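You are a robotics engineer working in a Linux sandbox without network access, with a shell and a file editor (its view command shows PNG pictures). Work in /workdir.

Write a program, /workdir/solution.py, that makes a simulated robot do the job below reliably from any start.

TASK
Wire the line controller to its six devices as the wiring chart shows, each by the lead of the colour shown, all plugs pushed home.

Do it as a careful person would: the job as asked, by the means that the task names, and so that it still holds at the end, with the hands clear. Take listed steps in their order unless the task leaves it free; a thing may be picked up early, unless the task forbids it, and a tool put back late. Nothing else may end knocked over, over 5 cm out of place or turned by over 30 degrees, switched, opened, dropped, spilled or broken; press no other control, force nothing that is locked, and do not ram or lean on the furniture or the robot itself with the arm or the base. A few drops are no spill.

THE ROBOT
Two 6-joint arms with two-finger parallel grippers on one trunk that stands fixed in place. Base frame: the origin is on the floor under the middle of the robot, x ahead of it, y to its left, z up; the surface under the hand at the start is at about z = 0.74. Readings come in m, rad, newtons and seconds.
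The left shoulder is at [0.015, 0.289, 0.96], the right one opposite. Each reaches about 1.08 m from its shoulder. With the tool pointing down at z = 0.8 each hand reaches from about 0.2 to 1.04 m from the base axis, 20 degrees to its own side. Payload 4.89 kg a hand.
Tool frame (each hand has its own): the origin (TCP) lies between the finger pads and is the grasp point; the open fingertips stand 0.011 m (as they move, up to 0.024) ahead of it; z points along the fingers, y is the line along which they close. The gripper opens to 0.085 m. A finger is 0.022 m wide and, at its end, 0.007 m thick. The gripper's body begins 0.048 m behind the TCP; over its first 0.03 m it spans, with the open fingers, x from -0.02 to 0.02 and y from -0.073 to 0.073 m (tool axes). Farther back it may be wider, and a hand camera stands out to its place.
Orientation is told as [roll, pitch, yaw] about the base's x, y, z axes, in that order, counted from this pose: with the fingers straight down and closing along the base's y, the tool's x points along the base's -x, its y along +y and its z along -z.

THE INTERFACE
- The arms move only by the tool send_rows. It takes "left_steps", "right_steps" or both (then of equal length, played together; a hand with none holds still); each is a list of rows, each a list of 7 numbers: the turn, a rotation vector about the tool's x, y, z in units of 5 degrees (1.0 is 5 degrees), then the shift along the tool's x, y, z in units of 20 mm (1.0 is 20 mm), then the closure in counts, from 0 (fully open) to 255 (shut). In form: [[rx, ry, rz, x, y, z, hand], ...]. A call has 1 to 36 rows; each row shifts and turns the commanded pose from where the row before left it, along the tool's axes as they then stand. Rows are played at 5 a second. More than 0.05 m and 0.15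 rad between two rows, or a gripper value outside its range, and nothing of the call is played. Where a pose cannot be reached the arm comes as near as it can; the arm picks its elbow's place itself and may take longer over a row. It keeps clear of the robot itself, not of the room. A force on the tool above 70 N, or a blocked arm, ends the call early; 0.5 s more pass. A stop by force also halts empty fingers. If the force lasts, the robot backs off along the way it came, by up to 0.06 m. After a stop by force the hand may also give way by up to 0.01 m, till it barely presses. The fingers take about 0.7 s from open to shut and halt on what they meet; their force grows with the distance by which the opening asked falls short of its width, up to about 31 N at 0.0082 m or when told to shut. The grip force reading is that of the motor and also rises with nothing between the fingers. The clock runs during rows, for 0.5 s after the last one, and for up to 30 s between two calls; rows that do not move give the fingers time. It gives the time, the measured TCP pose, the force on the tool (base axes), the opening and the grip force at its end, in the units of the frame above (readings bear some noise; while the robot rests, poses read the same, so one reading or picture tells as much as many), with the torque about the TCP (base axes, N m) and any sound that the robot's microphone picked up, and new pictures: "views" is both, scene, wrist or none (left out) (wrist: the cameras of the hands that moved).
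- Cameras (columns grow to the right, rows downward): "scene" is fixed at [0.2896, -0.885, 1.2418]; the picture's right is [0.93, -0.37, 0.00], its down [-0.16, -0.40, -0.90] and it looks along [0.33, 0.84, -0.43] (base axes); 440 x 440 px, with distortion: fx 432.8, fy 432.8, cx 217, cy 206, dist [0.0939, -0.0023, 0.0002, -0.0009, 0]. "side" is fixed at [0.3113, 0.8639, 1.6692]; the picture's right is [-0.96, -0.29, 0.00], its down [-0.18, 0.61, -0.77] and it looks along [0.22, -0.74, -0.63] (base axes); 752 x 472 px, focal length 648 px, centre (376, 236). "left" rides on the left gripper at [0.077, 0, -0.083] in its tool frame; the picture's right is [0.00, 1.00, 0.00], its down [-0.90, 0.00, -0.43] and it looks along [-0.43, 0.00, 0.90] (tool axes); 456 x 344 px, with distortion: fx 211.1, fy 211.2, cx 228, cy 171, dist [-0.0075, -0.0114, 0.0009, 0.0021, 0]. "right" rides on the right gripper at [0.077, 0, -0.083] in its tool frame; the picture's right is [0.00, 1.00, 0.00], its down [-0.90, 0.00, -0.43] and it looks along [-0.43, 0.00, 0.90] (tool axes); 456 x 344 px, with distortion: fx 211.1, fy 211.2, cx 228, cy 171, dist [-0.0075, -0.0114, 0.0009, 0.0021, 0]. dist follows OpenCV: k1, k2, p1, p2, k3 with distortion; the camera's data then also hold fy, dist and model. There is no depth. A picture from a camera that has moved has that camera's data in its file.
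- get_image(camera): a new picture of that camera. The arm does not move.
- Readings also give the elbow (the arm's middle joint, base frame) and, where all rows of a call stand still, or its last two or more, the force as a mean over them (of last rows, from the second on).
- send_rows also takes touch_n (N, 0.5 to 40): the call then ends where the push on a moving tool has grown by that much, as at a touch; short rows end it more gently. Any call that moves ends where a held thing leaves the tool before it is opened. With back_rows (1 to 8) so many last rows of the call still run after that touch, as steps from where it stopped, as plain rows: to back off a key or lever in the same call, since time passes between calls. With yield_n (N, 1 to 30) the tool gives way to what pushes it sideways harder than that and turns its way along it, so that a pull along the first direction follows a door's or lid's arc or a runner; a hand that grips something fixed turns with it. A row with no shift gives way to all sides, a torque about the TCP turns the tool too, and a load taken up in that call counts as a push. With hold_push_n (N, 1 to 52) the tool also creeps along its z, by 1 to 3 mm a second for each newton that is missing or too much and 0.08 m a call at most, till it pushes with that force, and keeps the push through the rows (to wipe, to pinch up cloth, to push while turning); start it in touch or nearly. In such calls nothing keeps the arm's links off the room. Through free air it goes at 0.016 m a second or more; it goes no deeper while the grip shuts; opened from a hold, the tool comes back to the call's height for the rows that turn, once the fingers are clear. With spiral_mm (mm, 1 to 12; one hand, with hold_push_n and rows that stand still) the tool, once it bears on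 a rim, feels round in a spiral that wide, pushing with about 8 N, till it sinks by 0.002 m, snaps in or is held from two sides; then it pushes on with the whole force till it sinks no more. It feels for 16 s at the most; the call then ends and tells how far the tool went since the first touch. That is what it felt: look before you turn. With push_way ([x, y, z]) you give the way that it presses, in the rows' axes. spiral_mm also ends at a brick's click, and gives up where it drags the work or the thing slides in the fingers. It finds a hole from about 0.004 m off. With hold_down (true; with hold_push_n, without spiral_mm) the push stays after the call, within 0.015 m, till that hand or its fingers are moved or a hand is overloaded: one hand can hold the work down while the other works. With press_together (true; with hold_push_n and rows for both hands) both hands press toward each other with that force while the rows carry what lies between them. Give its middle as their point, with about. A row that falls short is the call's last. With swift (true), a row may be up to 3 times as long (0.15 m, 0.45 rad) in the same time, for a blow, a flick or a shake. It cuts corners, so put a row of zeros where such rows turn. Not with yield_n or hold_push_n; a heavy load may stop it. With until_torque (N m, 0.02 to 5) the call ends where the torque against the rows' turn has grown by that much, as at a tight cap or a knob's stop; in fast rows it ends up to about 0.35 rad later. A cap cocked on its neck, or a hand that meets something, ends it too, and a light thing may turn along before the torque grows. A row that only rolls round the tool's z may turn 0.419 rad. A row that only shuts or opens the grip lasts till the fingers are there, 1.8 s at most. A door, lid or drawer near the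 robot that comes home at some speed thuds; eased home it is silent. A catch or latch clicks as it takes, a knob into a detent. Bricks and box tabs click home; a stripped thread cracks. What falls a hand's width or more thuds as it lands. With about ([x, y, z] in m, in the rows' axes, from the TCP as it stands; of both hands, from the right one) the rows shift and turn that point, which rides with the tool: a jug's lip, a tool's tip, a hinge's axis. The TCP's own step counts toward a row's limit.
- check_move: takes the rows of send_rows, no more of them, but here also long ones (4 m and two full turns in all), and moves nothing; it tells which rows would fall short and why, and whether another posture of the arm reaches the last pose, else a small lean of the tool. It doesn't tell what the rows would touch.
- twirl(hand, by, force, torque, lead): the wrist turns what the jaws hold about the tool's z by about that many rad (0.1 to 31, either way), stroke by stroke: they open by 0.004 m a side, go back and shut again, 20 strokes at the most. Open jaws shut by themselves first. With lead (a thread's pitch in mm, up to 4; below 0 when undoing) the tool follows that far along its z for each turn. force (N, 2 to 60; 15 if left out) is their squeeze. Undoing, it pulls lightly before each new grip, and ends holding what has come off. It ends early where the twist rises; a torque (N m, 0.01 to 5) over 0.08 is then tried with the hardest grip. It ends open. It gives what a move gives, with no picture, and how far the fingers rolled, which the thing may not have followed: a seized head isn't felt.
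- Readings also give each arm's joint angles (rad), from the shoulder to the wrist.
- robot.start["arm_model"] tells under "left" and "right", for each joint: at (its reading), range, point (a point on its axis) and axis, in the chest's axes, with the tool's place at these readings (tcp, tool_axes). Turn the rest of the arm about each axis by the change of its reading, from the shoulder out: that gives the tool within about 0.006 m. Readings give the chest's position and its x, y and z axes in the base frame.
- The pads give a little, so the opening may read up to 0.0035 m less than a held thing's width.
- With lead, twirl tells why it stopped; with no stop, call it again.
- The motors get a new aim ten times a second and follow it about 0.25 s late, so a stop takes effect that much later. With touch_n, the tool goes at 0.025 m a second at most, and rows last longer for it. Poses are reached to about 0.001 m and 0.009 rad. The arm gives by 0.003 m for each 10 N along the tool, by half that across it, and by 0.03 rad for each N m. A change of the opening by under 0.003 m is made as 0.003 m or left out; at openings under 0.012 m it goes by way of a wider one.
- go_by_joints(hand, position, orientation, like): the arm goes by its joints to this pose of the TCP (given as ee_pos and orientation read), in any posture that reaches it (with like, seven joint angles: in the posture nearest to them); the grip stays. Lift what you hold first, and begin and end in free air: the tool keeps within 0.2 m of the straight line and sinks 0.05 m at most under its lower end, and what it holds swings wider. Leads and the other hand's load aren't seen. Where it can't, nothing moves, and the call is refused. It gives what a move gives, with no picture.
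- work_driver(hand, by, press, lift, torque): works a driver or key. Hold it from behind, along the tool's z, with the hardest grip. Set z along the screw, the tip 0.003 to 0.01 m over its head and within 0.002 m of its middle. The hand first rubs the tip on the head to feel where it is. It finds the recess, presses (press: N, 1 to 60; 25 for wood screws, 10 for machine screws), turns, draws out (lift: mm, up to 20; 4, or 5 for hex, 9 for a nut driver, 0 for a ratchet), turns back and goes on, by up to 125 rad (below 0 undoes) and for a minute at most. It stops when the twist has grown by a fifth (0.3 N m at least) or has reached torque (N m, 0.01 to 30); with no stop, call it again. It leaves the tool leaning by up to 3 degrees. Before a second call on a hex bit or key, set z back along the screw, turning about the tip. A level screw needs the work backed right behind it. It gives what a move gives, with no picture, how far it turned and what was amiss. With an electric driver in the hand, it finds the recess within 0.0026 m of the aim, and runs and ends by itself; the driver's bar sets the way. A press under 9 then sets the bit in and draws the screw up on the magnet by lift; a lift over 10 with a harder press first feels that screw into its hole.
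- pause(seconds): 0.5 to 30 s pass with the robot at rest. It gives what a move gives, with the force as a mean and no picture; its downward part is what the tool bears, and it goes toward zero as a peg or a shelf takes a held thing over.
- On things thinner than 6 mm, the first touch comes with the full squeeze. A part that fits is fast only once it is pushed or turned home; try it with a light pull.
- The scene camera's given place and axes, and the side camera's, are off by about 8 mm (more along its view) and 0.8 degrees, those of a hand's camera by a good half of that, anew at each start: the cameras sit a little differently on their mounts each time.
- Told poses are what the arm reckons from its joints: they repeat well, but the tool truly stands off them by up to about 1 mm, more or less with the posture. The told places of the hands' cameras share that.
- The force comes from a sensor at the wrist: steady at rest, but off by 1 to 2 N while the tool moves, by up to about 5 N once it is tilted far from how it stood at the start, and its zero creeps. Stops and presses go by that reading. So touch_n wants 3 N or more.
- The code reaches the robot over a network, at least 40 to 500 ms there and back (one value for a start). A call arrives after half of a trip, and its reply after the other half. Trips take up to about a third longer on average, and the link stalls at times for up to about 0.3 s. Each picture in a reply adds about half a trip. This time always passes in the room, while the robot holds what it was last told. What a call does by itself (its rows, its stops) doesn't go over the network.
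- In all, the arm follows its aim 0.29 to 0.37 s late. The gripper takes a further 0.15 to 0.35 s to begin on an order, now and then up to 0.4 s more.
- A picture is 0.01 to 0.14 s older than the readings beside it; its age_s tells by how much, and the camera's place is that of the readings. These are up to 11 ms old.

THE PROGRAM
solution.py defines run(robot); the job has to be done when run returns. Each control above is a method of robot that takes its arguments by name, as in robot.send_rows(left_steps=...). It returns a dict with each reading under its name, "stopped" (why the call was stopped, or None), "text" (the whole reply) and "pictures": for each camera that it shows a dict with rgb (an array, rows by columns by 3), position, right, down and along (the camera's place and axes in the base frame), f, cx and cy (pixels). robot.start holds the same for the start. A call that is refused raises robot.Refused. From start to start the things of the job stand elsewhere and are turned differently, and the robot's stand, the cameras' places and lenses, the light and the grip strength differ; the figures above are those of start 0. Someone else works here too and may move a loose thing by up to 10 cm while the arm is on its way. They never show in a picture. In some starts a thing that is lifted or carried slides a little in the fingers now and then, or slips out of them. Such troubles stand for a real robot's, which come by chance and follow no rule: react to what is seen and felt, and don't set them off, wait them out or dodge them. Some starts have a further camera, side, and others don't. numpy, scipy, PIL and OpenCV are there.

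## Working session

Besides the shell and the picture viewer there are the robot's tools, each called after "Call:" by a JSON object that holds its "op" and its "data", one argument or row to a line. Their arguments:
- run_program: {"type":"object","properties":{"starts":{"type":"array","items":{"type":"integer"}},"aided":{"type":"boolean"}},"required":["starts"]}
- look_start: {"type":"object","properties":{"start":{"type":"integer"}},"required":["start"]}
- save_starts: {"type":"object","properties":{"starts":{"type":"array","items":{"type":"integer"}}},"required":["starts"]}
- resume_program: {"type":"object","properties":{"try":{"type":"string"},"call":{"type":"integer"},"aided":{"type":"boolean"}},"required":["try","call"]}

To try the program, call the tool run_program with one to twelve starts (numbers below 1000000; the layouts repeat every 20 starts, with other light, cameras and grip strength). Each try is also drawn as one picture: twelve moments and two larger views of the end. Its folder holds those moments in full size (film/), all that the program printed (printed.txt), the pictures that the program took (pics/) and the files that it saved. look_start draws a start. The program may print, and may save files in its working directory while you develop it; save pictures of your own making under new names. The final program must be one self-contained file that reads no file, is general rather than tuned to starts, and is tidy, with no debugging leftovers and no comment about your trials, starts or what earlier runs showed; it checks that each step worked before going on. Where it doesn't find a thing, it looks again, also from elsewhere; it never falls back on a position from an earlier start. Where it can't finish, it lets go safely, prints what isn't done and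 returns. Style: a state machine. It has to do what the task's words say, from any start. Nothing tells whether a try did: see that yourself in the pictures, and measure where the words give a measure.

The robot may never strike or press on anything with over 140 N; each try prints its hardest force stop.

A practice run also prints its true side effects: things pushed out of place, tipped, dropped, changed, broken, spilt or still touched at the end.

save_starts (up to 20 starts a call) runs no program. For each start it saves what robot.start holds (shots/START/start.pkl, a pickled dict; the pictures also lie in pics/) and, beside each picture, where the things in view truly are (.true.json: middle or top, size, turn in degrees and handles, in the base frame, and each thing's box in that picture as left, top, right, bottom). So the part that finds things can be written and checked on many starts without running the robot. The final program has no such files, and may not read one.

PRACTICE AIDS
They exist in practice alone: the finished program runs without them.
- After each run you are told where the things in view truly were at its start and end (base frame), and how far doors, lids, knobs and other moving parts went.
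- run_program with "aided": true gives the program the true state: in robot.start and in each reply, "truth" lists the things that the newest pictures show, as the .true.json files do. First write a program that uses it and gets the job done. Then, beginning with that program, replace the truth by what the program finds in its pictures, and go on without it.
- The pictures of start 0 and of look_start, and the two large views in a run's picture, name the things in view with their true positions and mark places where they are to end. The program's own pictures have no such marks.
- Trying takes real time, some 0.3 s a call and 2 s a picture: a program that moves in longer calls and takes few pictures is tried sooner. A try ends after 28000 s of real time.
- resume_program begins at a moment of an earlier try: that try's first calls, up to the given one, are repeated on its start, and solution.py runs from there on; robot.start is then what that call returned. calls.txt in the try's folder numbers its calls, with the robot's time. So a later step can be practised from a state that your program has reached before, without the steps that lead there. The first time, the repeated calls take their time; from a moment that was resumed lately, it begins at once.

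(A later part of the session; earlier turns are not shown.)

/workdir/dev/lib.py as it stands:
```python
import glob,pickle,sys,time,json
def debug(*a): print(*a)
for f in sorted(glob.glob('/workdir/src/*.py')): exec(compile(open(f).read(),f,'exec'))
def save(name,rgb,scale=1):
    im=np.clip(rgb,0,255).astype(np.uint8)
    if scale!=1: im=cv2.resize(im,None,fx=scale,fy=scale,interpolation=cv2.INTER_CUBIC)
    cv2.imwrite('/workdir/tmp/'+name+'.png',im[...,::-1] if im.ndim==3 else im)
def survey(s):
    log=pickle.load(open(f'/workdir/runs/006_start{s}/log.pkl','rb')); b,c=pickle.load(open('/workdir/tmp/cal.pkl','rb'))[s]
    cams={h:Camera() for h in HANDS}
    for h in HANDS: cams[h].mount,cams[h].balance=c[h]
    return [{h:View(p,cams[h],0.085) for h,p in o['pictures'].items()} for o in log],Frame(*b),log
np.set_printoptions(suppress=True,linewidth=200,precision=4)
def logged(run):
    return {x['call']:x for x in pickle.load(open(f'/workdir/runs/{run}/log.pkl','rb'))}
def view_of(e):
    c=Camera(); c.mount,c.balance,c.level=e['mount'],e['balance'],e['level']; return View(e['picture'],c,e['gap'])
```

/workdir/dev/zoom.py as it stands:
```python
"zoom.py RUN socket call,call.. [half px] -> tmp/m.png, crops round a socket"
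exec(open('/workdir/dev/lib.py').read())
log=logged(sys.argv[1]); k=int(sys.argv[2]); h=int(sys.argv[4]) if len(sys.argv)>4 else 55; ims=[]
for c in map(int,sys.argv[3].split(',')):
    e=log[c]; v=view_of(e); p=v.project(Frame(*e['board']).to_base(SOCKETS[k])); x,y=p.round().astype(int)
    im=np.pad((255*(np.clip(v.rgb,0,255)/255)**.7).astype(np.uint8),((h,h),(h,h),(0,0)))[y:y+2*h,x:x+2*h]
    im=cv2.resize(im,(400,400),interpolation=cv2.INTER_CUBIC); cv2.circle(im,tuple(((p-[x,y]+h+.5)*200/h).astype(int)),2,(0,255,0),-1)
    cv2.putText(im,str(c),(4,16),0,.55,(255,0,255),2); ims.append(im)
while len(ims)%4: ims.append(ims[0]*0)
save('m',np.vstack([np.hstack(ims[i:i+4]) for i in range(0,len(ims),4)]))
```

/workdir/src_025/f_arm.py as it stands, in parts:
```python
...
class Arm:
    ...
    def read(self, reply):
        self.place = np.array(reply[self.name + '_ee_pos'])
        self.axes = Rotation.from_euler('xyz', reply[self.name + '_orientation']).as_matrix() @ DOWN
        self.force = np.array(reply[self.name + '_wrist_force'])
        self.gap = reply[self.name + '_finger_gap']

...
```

View /workdir/runs/025_start136/film.png

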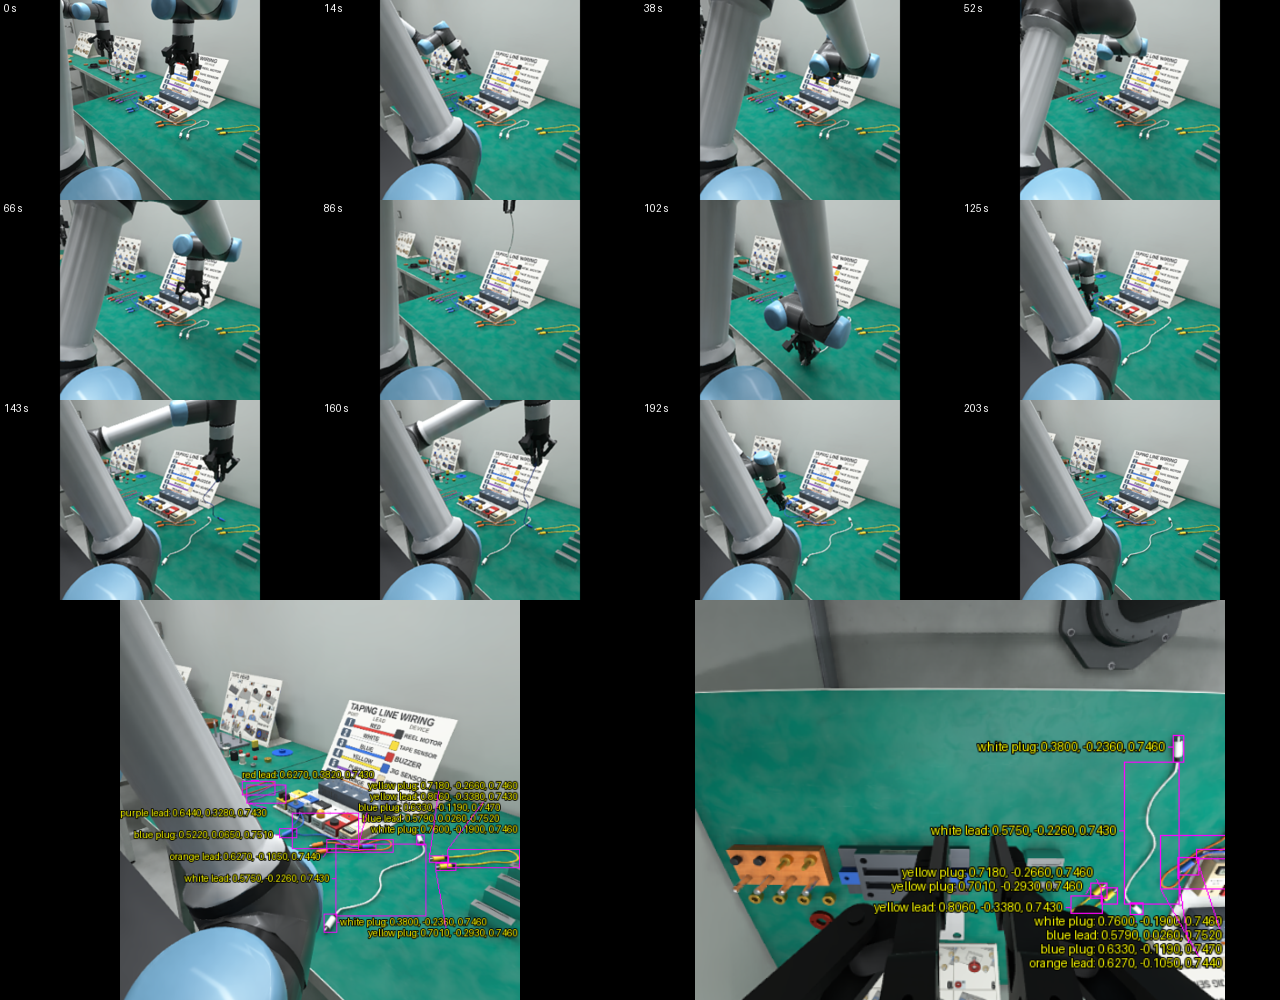

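```bash
cd /workdir && for s in 137 132 122; do echo "=== $s"; grep -n "FORCED" runs/025_start$s/log.txt; done; cat dev/brief.py | head -20; awk '/FORCED DROP orange/{f=1} f{print}' runs/025_start137/log.txt | grep -v "^ *#\|view\|peek\|next_plug" | sed 's/  */ /g' | cut -c1-200 | head -70
```

```text
=== 137
73:[107] note FORCED DROP blue [0.4293 0.2444 0.7825] call 51
183:[275] note FORCED DROP red [ 0.4302 -0.1158  0.8944] call 129
1069:[1494] note FORCED DROP orange [ 0.85   -0.1591  0.9126] call 689
1133:[1568] note FORCED DROP orange [ 0.712  -0.0667  1.1576] call 729
=== 132
509:[672] note FORCED DROP yellow [ 0.7983 -0.0364  0.8695] call 326
670:[845] note FORCED DROP yellow [0.6616 0.09   0.9936] call 424
1093:[1300] note FORCED DROP orange [ 0.6633 -0.0175  1.0659] call 687
=== 122
713:[817] note FORCED DROP purple [ 0.6991 -0.1766  0.9868] call 448
773:[871] note FORCED DROP purple [ 0.5485 -0.2183  0.8963] call 486
808:[905] note FORCED DROP purple [ 0.51   -0.3021  1.1992] call 511
913:[1028] note FORCED DROP purple [ 0.5515 -0.2349  1.1487] call 580
"compact story of a run"
import re,sys
def show(line):
    if '-a' in sys.argv or not re.fullmatch(r'\d+s #\d+ \w+: take-\w (1\.0|0\.[89]\d*) p-?\d+ t-?[01]\.\d (note flat -?[01]\.\d \[[^]]*\] )?(U lay_out @.{20,45}|S >\w+ sl-?[0-3]\.\d (f-?[01]\.\d )?\(6:[23][^)]*\) \(16:[^)]*\*\))',line): print(line)
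def brief(run,detail=False):
    print('---',run); line=''
    for l in open(f'/workdir/runs/{run}/log.txt'):
        l=l.rstrip()
        if l.startswith('   #'):
            if 'pop' in l or 'thud' in l: line+=' !'+re.search(r"heard[^']*",l)[0]
            m=re.search(r'g0\.\d+ (\w.*?)( \[|$)',l)
            if m and 'force on the tool change' not in l: line+=' !STOP '+m[1][:70]
            continue
        m=re.match(r'\[(\d+)\] (.*)',l)
        if not m: line+=' '+l; continue
        t,x=m[1],m[2]; sq=lambda s:re.sub(r'\s+',' ',s).replace('[ ','[').replace(' ]',']')
        if x.startswith('=='):
            w=x.split()
            if w[1]=='find_plug': show(line); line=f'{t}s #{w[-1]} {w[2]}:'
            elif w[1]=='take_plug': line+=f' take-{w[3][0]}'
[1494] note FORCED DROP orange [ 0.85 -0.1591 0.9126] call 689
[1494] == recover orange right call 690
[1501] == find_plug orange right call 693
[1509] scan []
[1509] == find_plug orange right call 699
[1516] scan [('orange', [0.665, -0.65], 0.7), ('orange', [0.695, -0.649], 0.68)]
[1524] option []
[1524] == find_plug orange right call 708
[1532] scan []
[1532] == find_plug orange right call 714
[1540] scan [('orange', [0.67, -0.654], 0.69)]
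[1548] option []
[1548] == unplug orange right call 723
[1561] == carry_to_device orange right call 727
[1568] note FORCED DROP orange [ 0.712 -0.0667 1.1576] call 729
[1568] == recover orange right call 730
[1574] == find_plug orange right call 733
[1582] scan []
[1582] == find_plug orange right call 739
[1589] scan [('orange', [0.678, -0.649], 0.73)]
[1597] option []
[1597] == find_plug orange right call 748
[1605] scan []
[1605] == find_plug orange right call 754
[1612] scan []
[1612] == find_plug orange right call 760
[1620] scan [('orange', [0.69, -0.652], 0.69)]
[1627] option []
[1627] == find_plug orange right call 769
[1635] scan []
[1635] == find_plug orange right call 775
[1643] scan [('orange', [0.682, -0.65], 0.72), ('orange', [0.668, -0.65], 0.69), ('orange', [0.695, -0.651], 0.69)]
[1651] option []
[1651] == find_plug orange right call 784
[1659] scan []
[1659] == find_plug orange right call 790
[1666] scan []
[1666] == find_plug orange right call 796
[1673] scan [('orange', [0.676, -0.649], 0.71)]
[1682] option []
[1682] == find_plug orange right call 805
[1690] scan []
[1690] == find_plug orange right call 811
[1697] scan [('orange', [0.683, -0.651], 0.69), ('orange', [0.669, -0.653], 0.69)]
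[1704] option []
[1704] == find_plug orange right call 820
[1713] scan []
[1713] == inspect orange right call 826
[1723] note unseen {}
[1723] == finish orange right call 831
```

View /workdir/runs/025_start137/film.png

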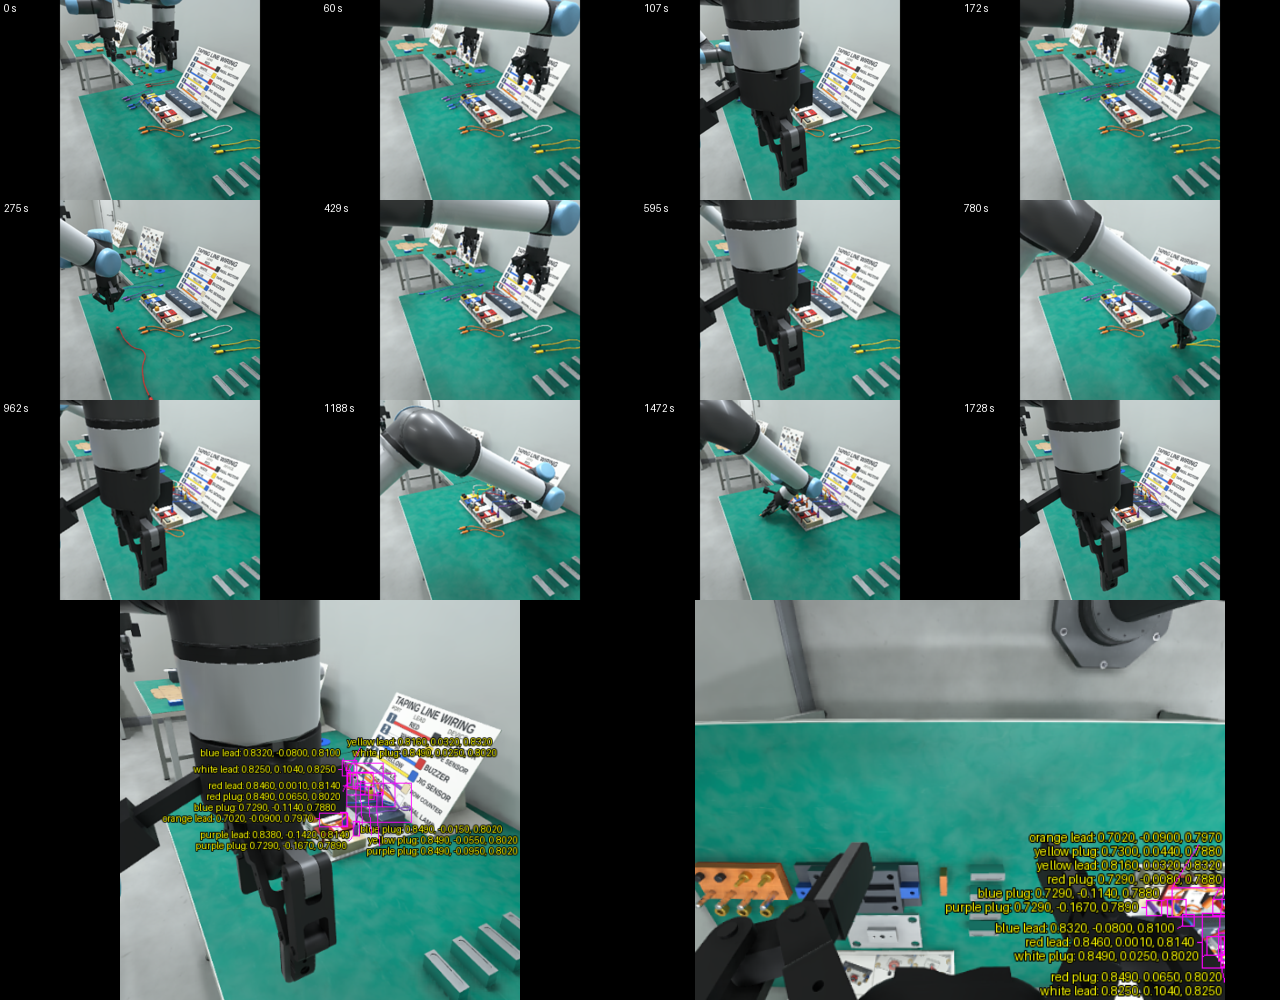

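```bash
cd /workdir && awk '/FORCED DROP yellow/{f=1} f{print} /find_plug purple/{if(f)exit}' runs/025_start132/log.txt | grep -v "^ *#\|view\|peek\|next_plug" | sed 's/  */ /g' | cut -c1-170 | head -130
```

```text
[672] note FORCED DROP yellow [ 0.7983 -0.0364 0.8695] call 326
[672] == recover yellow right call 327
[678] == find_plug yellow right call 330
[686] scan []
[686] == find_plug yellow right call 336
[692] scan []
[692] == find_plug yellow right call 342
[698] scan []
[698] == find_plug yellow right call 348
[704] scan []
[704] == unplug yellow right call 354
[719] == carry_to_device yellow right call 359
[733] == line_up yellow right call 364
[735] slide -0.001 93.0 30.0
[735] protrusion 14.8
[735] == sweep yellow right call 366
[740] floor True -1.0
[746] == push_in yellow right call 370
[746] try [0. 0. 0.]
[749] press 1 0.0055 tip [ 0.5 -0.3 -3.4] F [-0.7 -0.9 4.6] False
[754] press 1 0.016 tip [ 0.4 -0.7 -11.1] F [-1.8 -3.5 10. ] True
[758] home [ 0.5 -0.8 -11. ] [-1.3 -2.8 9.7]
[758] == leave_plug yellow right call 374
[764] == find_plug yellow right call 378
[768] option []
[768] == find_plug yellow right call 380
[776] scan [('yellow', [0.585, 0.101], 0.98)]
[784] option [('Plug', 0.0, 0.48)]
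[784] == take_plug yellow left call 389
[790] second look [-0.6 1.1] -1.3 0.98 p -3 2
[793] touch at 27.7
[793] == give_way yellow left call 395
[796] == find_plug yellow left call 397
[797] option [('Plug', 0.0, 1.06)]
[797] == take_plug yellow left call 399
[803] second look [-0.4 1.2] -1.3 0.98 p -3 2
[806] touch at 27.8
[806] == give_way yellow left call 405
[809] == find_plug yellow left call 407
[811] option [('Plug', 0.0, 1.68)]
[811] == take_plug yellow left call 409
[816] second look [-0.5 1. ] -1.0 0.98 p -3 2
[820] touch at 28.1
[820] == give_way yellow left call 415
[823] == unplug yellow left call 417
[840] == carry_to_device yellow right call 422
[845] note FORCED DROP yellow [0.6616 0.09 0.9936] call 424
[845] == recover yellow right call 425
[851] == find_plug yellow right call 428
[858] scan [('yellow', [0.584, 0.101], 0.97)]
[866] option [('Plug', 0.0, 2.07)]
[866] == take_plug yellow left call 437
[871] second look [-0.5 1. ] -1.5 0.98 p -3 2
[875] touch at 14.2
[875] == give_way yellow left call 443
[878] == find_plug yellow left call 445
[880] option [('Plug', 0.0, 2.66)]
[880] == take_plug yellow left call 447
[886] second look [-0.4 1.4] -1.4 0.98 p -3 2
[889] touch at 16.4
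[889] == give_way yellow left call 453
[892] == find_plug yellow left call 455
[894] option [('Plug', 0.0, 3.3)]
[894] == take_plug yellow left call 457
[900] second look [-0.3 1.3] -1.5 0.98 p -3 2
[903] touch at 27.7
[903] == give_way yellow left call 463
[906] == find_plug yellow left call 465
[908] option [('Plug', 0.0, 3.87)]
[908] == take_plug yellow left call 467
[914] second look [-0.5 1.3] -1.6 0.98 p -3 2
[917] touch at 15.4
[917] == give_way yellow left call 473
[920] == find_plug yellow left call 475
[922] option [('Plug', 0.0, 4.45)]
[922] == take_plug yellow left call 477
[928] second look [0. 0.8] -1.4 0.98 p -4 2
[931] touch at 14.4
[931] == give_way yellow left call 483
[934] == find_plug yellow left call 485
[936] option [('Plug', 0.0, 5.11)]
[936] == take_plug yellow left call 487
[941] second look [-0.9 1.4] -1.0 0.98 p -4 2
[944] touch at 17.0
[944] == give_way yellow left call 493
[948] == find_plug yellow left call 495
[950] option [('Plug', 0.0, 5.7)]
[950] == take_plug yellow left call 497
[955] second look [-0.7 1.3] -1.5 0.98 p -4 2
[958] touch at 16.1
[958] == give_way yellow left call 503
[961] == find_plug yellow left call 505
[963] option [('Plug', 0.0, 6.28)]
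[963] == take_plug yellow left call 507
[968] second look [-0.4 1.4] -3.0 0.97 p -5 2
[971] touch at 16.3
[971] == give_way yellow left call 513
[975] == find_plug yellow left call 515
[977] option [('Plug', 0.0, 6.9)]
[977] == take_plug yellow left call 517
[982] second look [-0.6 1.4] -2.0 0.98 p -3 2
[986] touch at 15.5
[986] == give_way yellow left call 523
[989] == find_plug yellow left call 525
[990] option [('Plug', 0.0, 7.46)]
[990] == take_plug yellow left call 527
[996] second look [-0.5 1.7] -1.4 0.97 p -4 2
[999] touch at 17.9
[999] == give_way yellow left call 533
[1002] == find_plug yellow left call 535
[1004] option [('Plug', 0.0, 8.09)]
[1004] == take_plug yellow left call 537
[1009] second look [-0.7 0.8] -1.0 0.98 p -4 2
[1012] touch at 17.0
[1012] == give_way yellow left call 543
[1016] == find_plug purple left call 545
```

```bash
cd /workdir && awk '/FORCED DROP purple/{f=1} f{print} /find_plug orange/{if(f)exit}' runs/025_start122/log.txt | grep -v "^ *#\|view\|peek\|next_plug" | sed 's/  */ /g' | cut -c1-170 | head -190 | tail -150
```

```text
[895] touch at -0.4
[898] held [-0.0015 -0. 0.0252] [0.7071 0. 0.7071] 0.0116
[899] == carry_to_device purple right call 509
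[905] note FORCED DROP purple [ 0.51 -0.3021 1.1992] call 511
[905] == recover purple right call 512
[910] == find_plug purple right call 515
[916] scan [('purple', [0.494, -0.298], 0.97), ('purple', [0.619, -0.303], 0.94)]
[921] option [('Plug', 0.0, -0.5), ('Cord', 0.0, -0.03), ('Cord', 0.0, 0.01), ('Cord', 0.0, 0.02)]
[921] == take_plug purple right call 524
[925] second look [1.3 0.4] 0.6 0.96 p -2 2
[929] touch at 0.0
[932] held [-0.0002 0. 0.0182] [ 1. -0. 0.] 0.0116
[933] == lay_out purple right call 534
[933] lay at [ 0.3588 -0.0833 0.7469] 90 0.0
[955] == find_plug purple right call 543
[958] option [('Plug', 0.8, -0.99), ('Plug', 0.0, -0.49), ('Cord', 0.0, 0.05), ('Cord', 0.0, 0.1)]
[958] == take_plug purple right call 545
[962] second look [-1.2 0.9] 0.7 0.97 p 0 2
[966] touch at -0.7
[969] held [-0.0022 0. 0.0259] [ 0.7071 -0. 0.7071] 0.012
[970] == carry_to_device purple right call 555
[988] == line_up purple right call 561
[990] slide -0.004 82.0 26.0
[990] protrusion 13.3
[990] == sweep purple right call 563
[994] floor True -0.3
[1001] == push_in purple right call 567
[1001] try [0. 0. 0.]
[1003] press 5 0.0055 tip [ 0.2 -0.2 -3.8] F [-0.9 -3. 4.8] False
[1008] press 5 0.016 tip [ 0.4 -1.1 -10.9] F [ 0.2 -3.2 13.6] False
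[1012] press 5 0.0185 tip [ 0.6 -1.1 -12.5] F [-1.1 -3.1 14.1] False
[1015] press 5 0.0185 tip [ 0.5 -1. -14. ] F [-1.5 -4.1 12. ] False
[1015] == back_off purple right call 572
[1020] == line_up purple right call 576
[1021] slide -0.007 106.0 35.0
[1021] protrusion 8.1
[1021] == lay_out purple right call 578
[1021] lay at [ 0.4188 -0.0834 0.7469] 90 0.02
[1028] note FORCED DROP purple [ 0.5515 -0.2349 1.1487] call 580
[1028] == recover purple right call 581
[1033] == find_plug purple right call 584
[1038] scan [('purple', [0.553, -0.279], 0.95)]
[1044] option [('Cord', 0.0, -0.06), ('Plug', 0.0, 0.12)]
[1044] == take_cord purple right call 593
[1050] touch at 0.0
[1053] held [0.0001 0. 0.0224] [-1. -0. 0.] 0.0032
[1054] == lay_out purple right call 600
[1054] lay at [ 0.3588 -0.0833 0.7469] 90 0.0
[1073] == find_plug purple right call 609
[1080] scan [('purple', [0.368, -0.054], 0.93), ('purple', [0.341, -0.108], 0.92)]
[1086] option [('Plug', 0.0, -0.48)]
[1086] == take_plug purple right call 618
[1090] second look [1.2 1.7] -0.5 0.92 p 9 2
[1094] touch at -0.2
[1097] held [0.0001 0. 0.0181] [-1. -0. 0.] 0.0116
[1098] == lay_out purple right call 628
[1098] lay at [ 0.3987 -0.1234 0.7469] 90 0.02
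[1120] == find_plug purple right call 637
[1126] option [('Plug', 0.8, -0.98), ('Plug', 0.0, -0.48), ('Cord', 0.0, 0.01), ('Cord', 0.0, 0.12)]
[1126] == take_plug purple right call 639
[1130] second look [-0.9 0.3] 0.0 0.97 p -2 2
[1135] touch at -0.7
[1138] held [-0.003 -0. 0.0251] [0.7071 0. 0.7071] 0.012
[1139] == carry_to_device purple right call 649
[1156] == line_up purple right call 655
[1158] slide -0.0026 93.0 30.0
[1158] protrusion 13.6
[1158] == sweep purple right call 657
[1162] floor True -1.1
[1167] == push_in purple right call 661
[1167] try [0. 0. 0.]
[1169] press 5 0.0055 tip [ 0.2 -1. -3.6] F [-2.2 -1.5 4.2] False
[1174] press 5 0.016 tip [ 0.7 -1.5 -12.2] F [ 0.1 -3.4 6.8] True
[1178] home [ 0.8 -1.5 -12.4] [ 0.4 -2.2 6.7]
[1178] == leave_plug purple right call 665
[1182] == find_plug purple right call 669
[1186] option []
[1186] == find_plug purple right call 671
[1189] option [('Plug', 0.0, -0.21)]
[1189] == take_plug purple right call 673
[1194] second look [ 1.6 -0.6] 0.0 0.98 p 20 2
[1198] touch at -0.2
[1201] held [ 0.0001 -0. 0.0183] [ 1. -0. 0.] 0.0116
[1202] == lay_out purple right call 683
[1202] lay at [ 0.3386 -0.2158 0.7469] 180 0.48
[1217] == find_plug purple right call 690
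[1219] option [('Plug', 0.0, -0.48)]
[1219] == take_plug purple right call 692
[1223] second look [ 0.4 -0.4] -0.2 0.97 p -2 2
[1227] touch at -0.2
[1230] held [ 0. -0. 0.0184] [1. 0. 0.] 0.0116
[1231] == lay_out purple right call 702
[1231] lay at [ 0.3532 -0.1337 0.7469] 160 0.55
[1246] == find_plug purple right call 709
[1247] option [('Plug', 0.0, -0.48)]
[1247] == take_plug purple right call 711
[1251] second look [ 1. -0.4] 1.0 0.98 p -3 2
[1255] touch at -0.2
[1258] held [ 0.0001 -0. 0.0182] [ 1. -0. 0.] 0.0116
[1260] == lay_out purple right call 721
[1260] lay at [ 0.3386 -0.2158 0.7469] 180 0.48
[1275] == find_plug purple right call 728
[1277] option [('Plug', 0.0, -0.48)]
[1277] == take_plug purple right call 730
[1282] second look [0.5 0. ] -0.4 0.97 p -1 2
[1286] touch at -0.3
[1288] held [0.0007 0. 0.0184] [1. 0. 0.] 0.0116
[1290] == lay_out purple right call 740
[1290] lay at [ 0.3532 -0.1337 0.7469] 160 0.55
[1304] == find_plug purple right call 747
[1306] option [('Plug', 0.0, -0.49)]
[1306] == take_plug purple right call 749
[1310] second look [0.6 0.1] 0.0 0.98 p -2 2
[1314] touch at -0.2
[1317] held [0.0001 0. 0.0182] [1. 0. 0.] 0.0116
[1318] == lay_out purple right call 759
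[1318] lay at [ 0.3386 -0.2158 0.7469] 180 0.48
[1333] == find_plug purple right call 766
[1335] option [('Plug', 0.0, -0.47)]
[1335] == take_plug purple right call 768
[1339] second look [ 0.4 -0.4] 0.0 0.97 p -1 2
[1344] touch at -0.4
[1346] held [0.0001 0. 0.0182] [1. 0. 0.] 0.0116
[1348] == lay_out purple right call 778
[1348] lay at [ 0.3532 -0.1337 0.7469] 160 0.55
[1362] == find_plug purple right call 785
[1364] option [('Plug', 0.0, -0.48)]
[1364] == take_plug purple right call 787
[1368] second look [ 0.5 -0.5] 0.5 0.98 p -3 2
[1372] touch at -0.3
[1375] held [-0.0002 0. 0.0182] [ 1. -0. 0.] 0.0116
[1376] == lay_out purple right call 797
[1376] lay at [ 0.3386 -0.2158 0.7469] 180 0.48
[1392] == find_plug purple right call 804
[1393] option [('Plug', 0.0, -0.48)]
[1393] == take_plug purple right call 806
[1397] second look [ 1. -0.2] -0.2 0.97 p -1 2
[1401] touch at -0.3
[1404] held [-0.0008 -0. 0.0182] [1. 0. 0.] 0.0116
[1405] == lay_out purple right call 816
[1405] lay at [ 0.3532 -0.1337 0.7469] 160 0.55
[1420] == find_plug purple right call 823
[1422] option [('Plug', 0.0, -0.49)]
[1422] == take_plug purple right call 825
[1426] second look [0.8 0. ] 0.4 0.97 p -2 2
[1430] touch at 0.0
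[1433] held [-0.0003 -0. 0.0182] [ 1. -0. 0.] 0.0116
[1434] == lay_out purple right call 835
[1434] lay at [ 0.3386 -0.2158 0.7469] 180 0.48
[1450] == find_plug orange right call 842
```

```bash
cd /workdir && grep "peek\|view" runs/025_start132/log.txt | awk '$NF>=326 && $NF<=440' | tr '\n' ' '; cat dev/pic.py; python dev/pic.py 3 1 025_start132:332,361,363,377,388,436
```

```text
[682] view 332 [682] view 333 [686] view 335 [686] view 336 [689] view 338 [689] view 339 [692] view 341 [692] view 342 [695] view 344 [695] view 345 [698] view 347 [698] view 348 [701] view 350 [701] view 351 [704] view 353 [704] view 354 [728] peek aloft 362 [733] peek trailed 364 [735] view 366 [746] view 370 [764] peek left 378 [768] view 380 [773] view 382 [773] view 383 [776] view 385 [776] view 386 [784] view 389 [787] view 391 [790] view 393 [797] view 399 [800] view 401 [803] view 403 [811] view 409 [814] view 411 [816] view 413 [855] view 430 [855] view 431 [858] view 433 [858] view 434 [866] view 437 [869] view 439 "pic.py cols scale RUN:call[,call..] ... -> tmp/m.png (call numbers as in log.txt; suffix f = flip, c = crop to the hand)"
import sys,re,glob,cv2,numpy as np
cols,sc=int(sys.argv[1]),float(sys.argv[2]); ims=[]
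for a in sys.argv[3:]:
    run,calls=a.split(':')
    nums=[int(m[1]) for m in re.finditer(r'\] (?:view|peek \w+) (\d+)\n',open(f'/workdir/runs/{run}/log.txt').read())]
    files=sorted((f for f in glob.glob(f'/workdir/runs/{run}/pics/*.png') if '/000_' not in f),key=lambda f:int(f.split('/')[-1].split('_')[0]))
    files=files[len(files)-len(nums):] if len(files)>len(nums) else files
    for c in calls.split(','):
        n=int(re.match(r'\d+',c)[0]); im=cv2.imread(files[nums.index(n)])
        if 'side' in files[nums.index(n)]: im=im[40:440,130:660]
        if 'c' in c: im=cv2.resize(im[150:322,114:342],None,fx=2,fy=2,interpolation=cv2.INTER_CUBIC)
        if 'f' in c: im=im[::-1,::-1].copy()
        im=cv2.resize(im,(int(456*sc),int(344*sc)),interpolation=cv2.INTER_CUBIC)
        cv2.putText(im,f'{run[-2:]}#{n}',(4,16),0,.55,(255,0,255),2); ims.append(im)
while len(ims)%cols: ims.append(ims[0]*0)
cv2.imwrite('/workdir/tmp/m.png',np.vstack([np.hstack(ims[i:i+cols]) for i in range(0,len(ims),cols)]))Traceback (most recent call last):
  File "/workdir/dev/pic.py", line 10, in <module>
    n=int(re.match(r'\d+',c)[0]); im=cv2.imread(files[nums.index(n)])
                                                      ~~~~~~~~~~^^^
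ValueError: 361 is not in list
```

```bash
cd /workdir && python - <<'E'
s=open('dev/pic.py').read()
s=s.replace("""    nums=[int(m[1]) for m in re.finditer(r'\\] (?:view|peek \\w+) (\\d+)\\n',open(f'/workdir/runs/{run}/log.txt').read())]
""","""    nums=[int(l.split()[0]) for l in open(f'/workdir/runs/{run}/calls.txt') if 'get_image' in l]
""").replace("    files=files[len(files)-len(nums):] if len(files)>len(nums) else files\n","    files=files[len(files)-len(nums):] if len(files)>len(nums) else files; nums=nums[len(nums)-len(files):]\n")
open('dev/pic.py','w').write(s)
E
python dev/pic.py 3 1 025_start132:332,362,364,378,389,437
```

```text
(no output)
```

View /workdir/tmp/m.png

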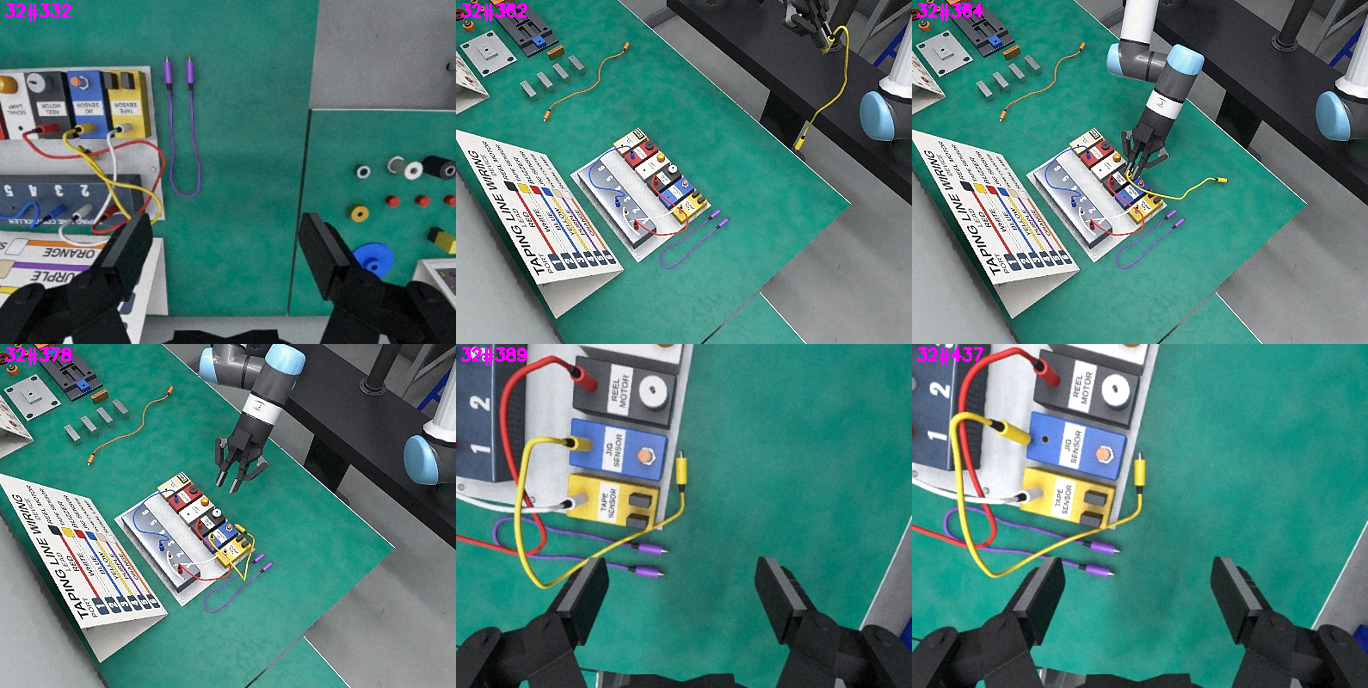

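```bash
cd /workdir && cat > dev/t_home.py <<'E'
import re,sys,glob,numpy as np
for run in sys.argv[1:]:
  for d in sorted(glob.glob(f'/workdir/runs/{run}*')):
    txt=open(d+'/log.txt').read(); n=0; homes=[]
    for m in re.finditer(r'== push_in (\w+) (\w+) call (\d+)\n(.*?)== (leave_plug|back_off|recover)',txt,re.S):
        P=[(int(p[1]),float(p[2]),np.array(p[3].split(),float),np.array(p[4].split(),float),p[5]=='True') for p in re.finditer(r'press (\d+) (\S+) tip \[(.*?)\] F \[(.*?)\] (\w+)',m[4])]
        deep=[p for p in P if p[1]>.006]; n+=1
        h=re.search(r'home \[(.*?)\] \[(.*?)\]',m[4])
        if h: homes.append((float(h[1].split()[2]),float(h[2].split()[2]),deep[-1][2][2]))
        if len(P)!=2 or not P[-1][4]: print(d[-3:],m[1],m[2][0],m[3],P[0][0] if P else '',len(P)-len(deep),'|',*[f"{p[2]}{p[3]}{'*'*p[4]}".replace('  ',' ') for p in P[len(P)-len(deep)-1:]],h and h[0])
    if homes: print(d[-3:],n,'pushes; depth',[h[0] for h in homes],'more',np.round([h[0]-h[2] for h in homes],1).min(),'F',min(h[1] for h in homes),max(h[1] for h in homes))
E
python dev/t_home.py 025 | cut -c1-250; python dev/zoom.py 025_start122 5 563,567,574,576
```

```text
122 purple r 395 10 1 | [ 0.1 -0.6 -2.2][0.1 1.2 7. ] [-1. -0.8 -9.8][-2.2 2.3 14.5] [ -1.1 -1. -11.7][-2.8 1.5 16.6] [ -0.2 -1.1 -12. ][-2.  1.7 15. ] None
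122 purple r 435 10 1 | [-0.6 -0.5 -3. ][-0.8 -0.5 3.8] [-0.8 -1. -9.6][-2.9 0.2 13.5] [ -0.9 -1.4 -11.9][-1.7 1.1 14.4] [ -0.8 -1.2 -12.3][-3.9 2.1 14.4] None
122 purple r 567 5 1 | [ 0.2 -0.2 -3.8][-0.9 -3.  4.8] [ 0.4 -1.1 -10.9][ 0.2 -3.2 13.6] [ 0.6 -1.1 -12.5][-1.1 -3.1 14.1] [ 0.5 -1. -14. ][-1.5 -4.1 12. ] None
122 15 pushes; depth [-12.0, -11.6, -11.4, -11.7, -11.3, -12.0, -11.4, -11.9, -11.5, -12.4, -11.7, -12.3] more -0.9 F 6.0 9.5
124 12 pushes; depth [-10.8, -10.8, -10.7, -10.8, -11.1, -10.7, -10.4, -10.8, -11.3, -11.0, -11.4, -11.3] more -0.2 F 8.3 12.7
129 yellow l 366 1 1 | [-0.3 -0.1 -1.6][-1.  0.4 6.5] [ 1.9 -1. -7.5][ 5.6 -1.8 16.7] [ 1.5 -1.7 -11.1][ 4.6 -3.3 15.8] [ 1.2 -1.7 -11.5][ 0.6 -2.9 12.9] None
129 yellow l 381 1 1 | [ 0.2 0.7 -5.3][-0.5 -0.1 0.3] [ 1.2 -0.9 -9.1][ 2.4 -3.8 15.3] [ 1.4 -1.3 -12.7][ 3.3 -5.6 11.5] [ 1.3 -1.4 -13.4][ 2. -5.7 11.9] None
129 yellow l 396 1 1 | [-0.6 -0.6 -5.6][ 0.4 -0.1 0.9] [ -0.3 -0.8 -13.3][ 0.9 -2.  5.6] [ 0.3 -2.4 -13.4][ 1.1 -3.9 11.5] [ 0.6 -2.2 -13.4][-0.2 -2.7 11.8] None
129 yellow l 411 1 1 | [-0.1 0.4 -5.5][-0.1 -0.4 0.1] [ -0.6 -1. -13.3][-1.1 -2.3 6.5] [ 0.  -1.1 -13.2][-0.1 -4.2 10.8] [ -0.3 -1.4 -13.2][-2.4 -2.4 11.4] None
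129 yellow l 426 1 1 | [-0.6 0. -5.6][ 0.8 -0.3 0.2] [ -0.3 -0.8 -13.4][ 1. -1.8 4.6] [ -0.6 -1.4 -13.3][-0.7 -2.9 9.1] [ 0.1 -1.3 -13.5][-0.8 -4.  9.2] None
129 yellow r 515 9 1 | [ 0.5 -0.4 -3.1][ 2.4 -4.2 7.6] [-0.4 -1. -8. ][-0.3 -2.9 16. ] [-0.7 -1.6 -9.4][-1.5 -2. 17.7] [-0.3 -1.3 -9.9][-2.2 -2.4 18.3] None
129 yellow r 530 9 3 | [ 2.5 -1.1 -2.6][ 1.7 -2.5 4. ] [-0.1 -1.7 -9.7][ 2. -3.3 9.6]* home [-0.3 -1.7 -9.8] [ 0.  -3.  10.1]
129 18 pushes; depth [-10.7, -10.7, -11.1, -10.5, -11.1, -10.7, -11.1, -9.8, -11.0, -10.8, -11.9, -10.9] more -0.4 F 7.5 10.5
132 orange r 787 11 1 | [ 0.5 -0. -3. ][ 2.9 -0.1 4.6] [-0.1 -0.8 -8.4][ 1.7 0.7 13.3] [ -1.1 -1.2 -11.4][-1.7 2.9 13.6] [ -0.8 -1. -11.6][-3.2 1.9 11.9] None
132 14 pushes; depth [-11.0, -11.1, -10.6, -11.9, -10.2, -11.1, -10.8, -11.0, -10.2, -11.3, -10.7, -10.3, -11.2] more -0.4 F 7.7 11.6
134 red r 86 6 1 | [-0.1 -0.2 -2.9][0.2 0.5 4. ] [-0.3 -0.2 -8.5][-1.6 1.4 12.3] [-0.2 -0.5 -9.3][-1.  1.2 13.8] [ 0. -0.4 -9.7][-1.7 1.5 14. ] None
134 blue r 354 8 7 | [-1.7 -2.2 -1.3][0.3 0.9 6.9] None
134 blue r 426 8 1 | [-0. -0. -1.7][-0.  1.6 7.5] [ 0.2 -2.4 -2.5][ 3.1 -2.6 21.3] [ 1.4 -2.7 -4.5][ 4.7 -4.5 22.7] [ 0.7 -2.7 -5. ][ 3.7 -5.3 20.4] None
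134 purple r 669 10 1 | [ 0.7 -0.7 -3. ][0.8 0.6 4.8] [-0.2 -0.8 -8.6][ 0.5 1.8 13.5] [-0.2 -0.7 -9.8][-1.1 1.8 15.4] [ -0.  -0.7 -10.4][-1.  1.9 15.4] None
134 orange r 788 11 1 | [ 0.5 -0.3 -2.9][0.6 0.8 5.2] [-0.4 -0.7 -8.7][-0.7 0.2 13.6] [ -0.5 -1. -10.1][-0.8 2.3 17.6] [ -0.1 -0.7 -10.6][-1.  1.1 15.3] None
134 17 pushes; depth [-11.1, -10.7, -11.1, -10.8, -10.8, -11.5, -10.9, -11.9, -11.0, -11.2, -11.0, -9.3] more -0.5 F 6.2 13.2
137 purple r 498 10 1 | [ 0.3 0.7 -2.8][0.5 1.2 6.4] [-1.4 -0.4 -7.3][-1.6 3.5 16.8] [-1.4 -0.2 -9. ][-2.7 4.7 19.3] [-0.9 0.1 -9.8][-1.3 4.6 17.8] None
137 purple r 513 10 1 | [-0.1 0. -3. ][1. 3.8 4.2] [-1.3 -0.4 -7.8][-2.7 5.8 16.5] [-1.5 -0.2 -9.7][-2.3 6.6 17.3] [ -1.  -0.1 -10.7][-1.6 6.6 15.4] None
137 13 pushes; depth [-10.7, -11.4, -10.7, -11.5, -11.1, -11.4, -10.4, -11.4, -11.1, -11.2, -11.0] more -0.4 F 6.6 9.2
139 12 pushes; depth [-11.0, -11.3, -11.5, -10.9, -12.0, -11.3, -11.1, -11.4, -10.8, -11.3, -11.2, -11.7] more -0.5 F 7.5 10.3Traceback (most recent call last):
  File "/workdir/dev/zoom.py", line 5, in <module>
    e=log[c]; v=view_of(e); p=v.project(Frame(*e['board']).to_base(SOCKETS[k])); x,y=p.round().astype(int)
      ~~~^^^
KeyError: 576
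```

```bash
cd /workdir && awk '/push_in yellow left call 366/{f=1} f{print} /lay_out/{if(f)exit}' runs/025_start129/log.txt | grep "slide\|protr\|floor\|view" | tr '\n' ' ' | cut -c1-900; echo; grep -B12 "push_in yellow left call 366" runs/025_start129/log.txt | grep "slide\|protr\|floor\|view"; awk '/push_in orange right call 788/{f=1} f{print}' runs/025_start134/log.txt | grep -v "^ *#" | sed 's/  */ /g' | cut -c1-200 | tail -32; grep -h "floor" runs/025_*/log.txt runs/021_*/log.txt | awk '{print $3,int($4*2)/2}' | sort -k2 -n | uniq -c | tr '\n' ';'
```

```text
[799] view 373 [805] view 377 [805] slide -0.006 241.0 88.0 [805] protrusion 13.3 [811] floor False 0.0 [816] view 381 [835] view 388 [841] view 392 [841] slide -0.0018 243.0 137.0 [841] protrusion 13.3 [847] floor False 0.0 [852] view 396 [871] view 403 [877] view 407 [877] slide -0.0022 238.0 135.0 [877] protrusion 12.9 [883] floor False 0.0 [888] view 411 [907] view 418 [913] view 422 [913] slide -0.0014 248.0 147.0 [913] protrusion 13.3 [919] floor False 0.0 [924] view 426 [943] view 433 

[769] view 362
[769] slide 0.0004 155.0 38.0
[769] protrusion 17.5
[774] floor True -0.8
[780] view 366
[1522] == push_in orange right call 788
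[1522] try [0. 0. 0.]
[1525] press 11 0.0055 tip [ 0.5 -0.3 -2.9] F [0.6 0.8 5.2] False
[1530] press 11 0.016 tip [-0.4 -0.7 -8.7] F [-0.7 0.2 13.6] False
[1534] press 11 0.0185 tip [ -0.5 -1. -10.1] F [-0.8 2.3 17.6] False
[1538] press 11 0.0185 tip [ -0.1 -0.7 -10.6] F [-1. 1.1 15.3] False
[1538] == back_off orange right call 793
[1540] view 795
[1540] peek failed 796
[1543] == line_up orange right call 797
[1544] view 799
[1544] slide -0.0042 85.0 14.0
[1544] protrusion 11.4
[1544] == sweep orange right call 799
[1550] floor True -0.5
[1556] view 803
[1556] == push_in orange right call 803
[1556] try [0. 0. 0.]
[1559] press 11 0.0055 tip [-0.1 -0.2 -3. ] F [-1.8 -1. 5.1] False
[1564] press 11 0.016 tip [-0.2 -1.2 -9.3] F [ 0.2 -2.6 13.7] True
[1568] home [ 0. -1.2 -9.3] [-1.6 -0.7 13.2]
[1568] == leave_plug orange right call 807
[1574] peek left 811
[1574] == next_plug orange right call 811
[1574] == inspect orange right call 811
[1578] view 813
[1578] note unseen {}
[1578] == next_plug orange right call 813
[1578] == finish orange right call 813
     12 True -1;    108 True -0.5;      4 False 0;     82 True 0;      2 True 0.5;      1 True 2;      1 True 2.5;      1 True 3;
```

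```bash
cd /workdir && cat > tmp/c.py <<'E'
import re,glob,numpy as np
for d in sorted(glob.glob('/workdir/runs/025*')):
    txt=open(d+'/log.txt').read(); out=[]
    for m in re.finditer(r'protrusion (\S+)\n((?:(?!protrusion).)*?)home \[(.*?)\] \[(.*?)\]',txt,re.S):
        fl=float(re.search(r'floor \w+ (\S+)',m[2])[1]); first=[float(p.split()[2]) for p in re.findall(r'0.0055 tip \[(.*?)\]',m[2])][-1]
        z=float(m[3].split()[2]); out.append(f"{z:.1f}/{z-fl:.1f}/{z-first:.1f}/{float(m[1]):.0f}")
    print(d[-3:],*out)
E
python tmp/c.py; python dev/zoom.py 025_start134 11 795,799,803,813 45; cp tmp/m.png tmp/m1.png; python dev/pic.py 2 1.5 025_start134:811,813
```

```text
122 -12.0/-11.4/-8.8/16 -11.6/-10.9/-8.5/13 -11.4/-10.7/-8.3/13 -11.7/-11.1/-8.2/12 -11.3/-10.7/-8.2/16 -12.0/-11.1/-8.8/14 -11.4/-10.9/-8.6/14 -11.9/-11.3/-8.5/14 -11.5/-11.1/-8.3/16 -12.4/-11.3/-8.8/14 -11.7/-11.3/-9.4/14 -12.3/-11.9/-8.9/14
124 -10.8/-10.1/-7.6/14 -10.8/-10.4/-7.7/14 -10.7/-10.1/-7.7/14 -10.8/-10.5/-7.6/15 -11.1/-10.4/-7.9/16 -10.7/-10.5/-7.6/14 -10.4/-9.8/-7.7/14 -10.8/-10.5/-7.6/15 -11.3/-10.4/-7.6/14 -11.0/-10.2/-7.8/15 -11.4/-10.3/-7.6/15 -11.3/-10.4/-8.0/16
129 -10.7/-10.4/-7.3/15 -10.7/-10.6/-8.2/12 -11.1/-10.1/-8.2/13 -10.5/-10.8/-8.0/12 -11.1/-10.3/-7.8/15 -10.7/-10.4/-8.3/12 -11.1/-10.4/-8.0/12 -9.8/-9.4/-7.2/12 -11.0/-10.5/-7.7/15 -10.8/-11.5/-8.5/13 -11.9/-11.2/-10.2/13 -10.9/-11.1/-8.0/15
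132 -11.0/-10.4/-7.8/16 -11.1/-10.7/-8.1/15 -10.6/-10.4/-7.5/14 -11.9/-11.3/-8.9/13 -10.2/-10.0/-7.6/15 -11.1/-10.6/-8.1/14 -10.8/-10.4/-7.3/14 -11.0/-10.0/-7.6/15 -10.2/-10.1/-7.4/15 -11.3/-11.0/-8.0/14 -10.7/-10.5/-7.6/15 -10.3/-9.9/-8.6/15 -11.2/-13.4/-8.1/14
134 -11.1/-10.6/-8.2/15 -10.7/-10.2/-7.8/12 -11.1/-10.5/-8.0/15 -10.8/-10.7/-8.3/13 -10.8/-10.4/-7.7/13 -11.5/-10.8/-8.4/13 -10.9/-10.5/-8.2/14 -11.9/-11.3/-8.2/14 -11.0/-10.5/-8.0/16 -11.2/-10.9/-8.3/11 -11.0/-10.3/-7.8/16 -9.3/-8.8/-6.3/11
136
137 -10.7/-10.3/-7.9/14 -11.4/-10.9/-9.0/14 -10.7/-10.2/-7.5/15 -11.5/-10.8/-8.5/14 -11.1/-10.5/-8.3/15 -11.4/-11.1/-8.5/14 -10.4/-10.3/-7.6/14 -11.4/-11.0/-8.7/15 -11.1/-10.6/-8.0/16 -11.2/-10.8/-8.2/15 -11.0/-10.2/-8.3/14
139 -11.0/-10.4/-7.5/15 -11.3/-11.2/-7.9/14 -11.5/-10.7/-7.8/15 -10.9/-10.4/-7.8/15 -12.0/-11.7/-8.5/14 -11.3/-11.0/-8.7/13 -11.1/-10.4/-8.3/14 -11.4/-11.1/-8.2/14 -10.8/-10.4/-7.9/14 -11.3/-11.2/-8.3/13 -11.2/-10.6/-8.3/14 -11.7/-11.2/-8.5/13
```

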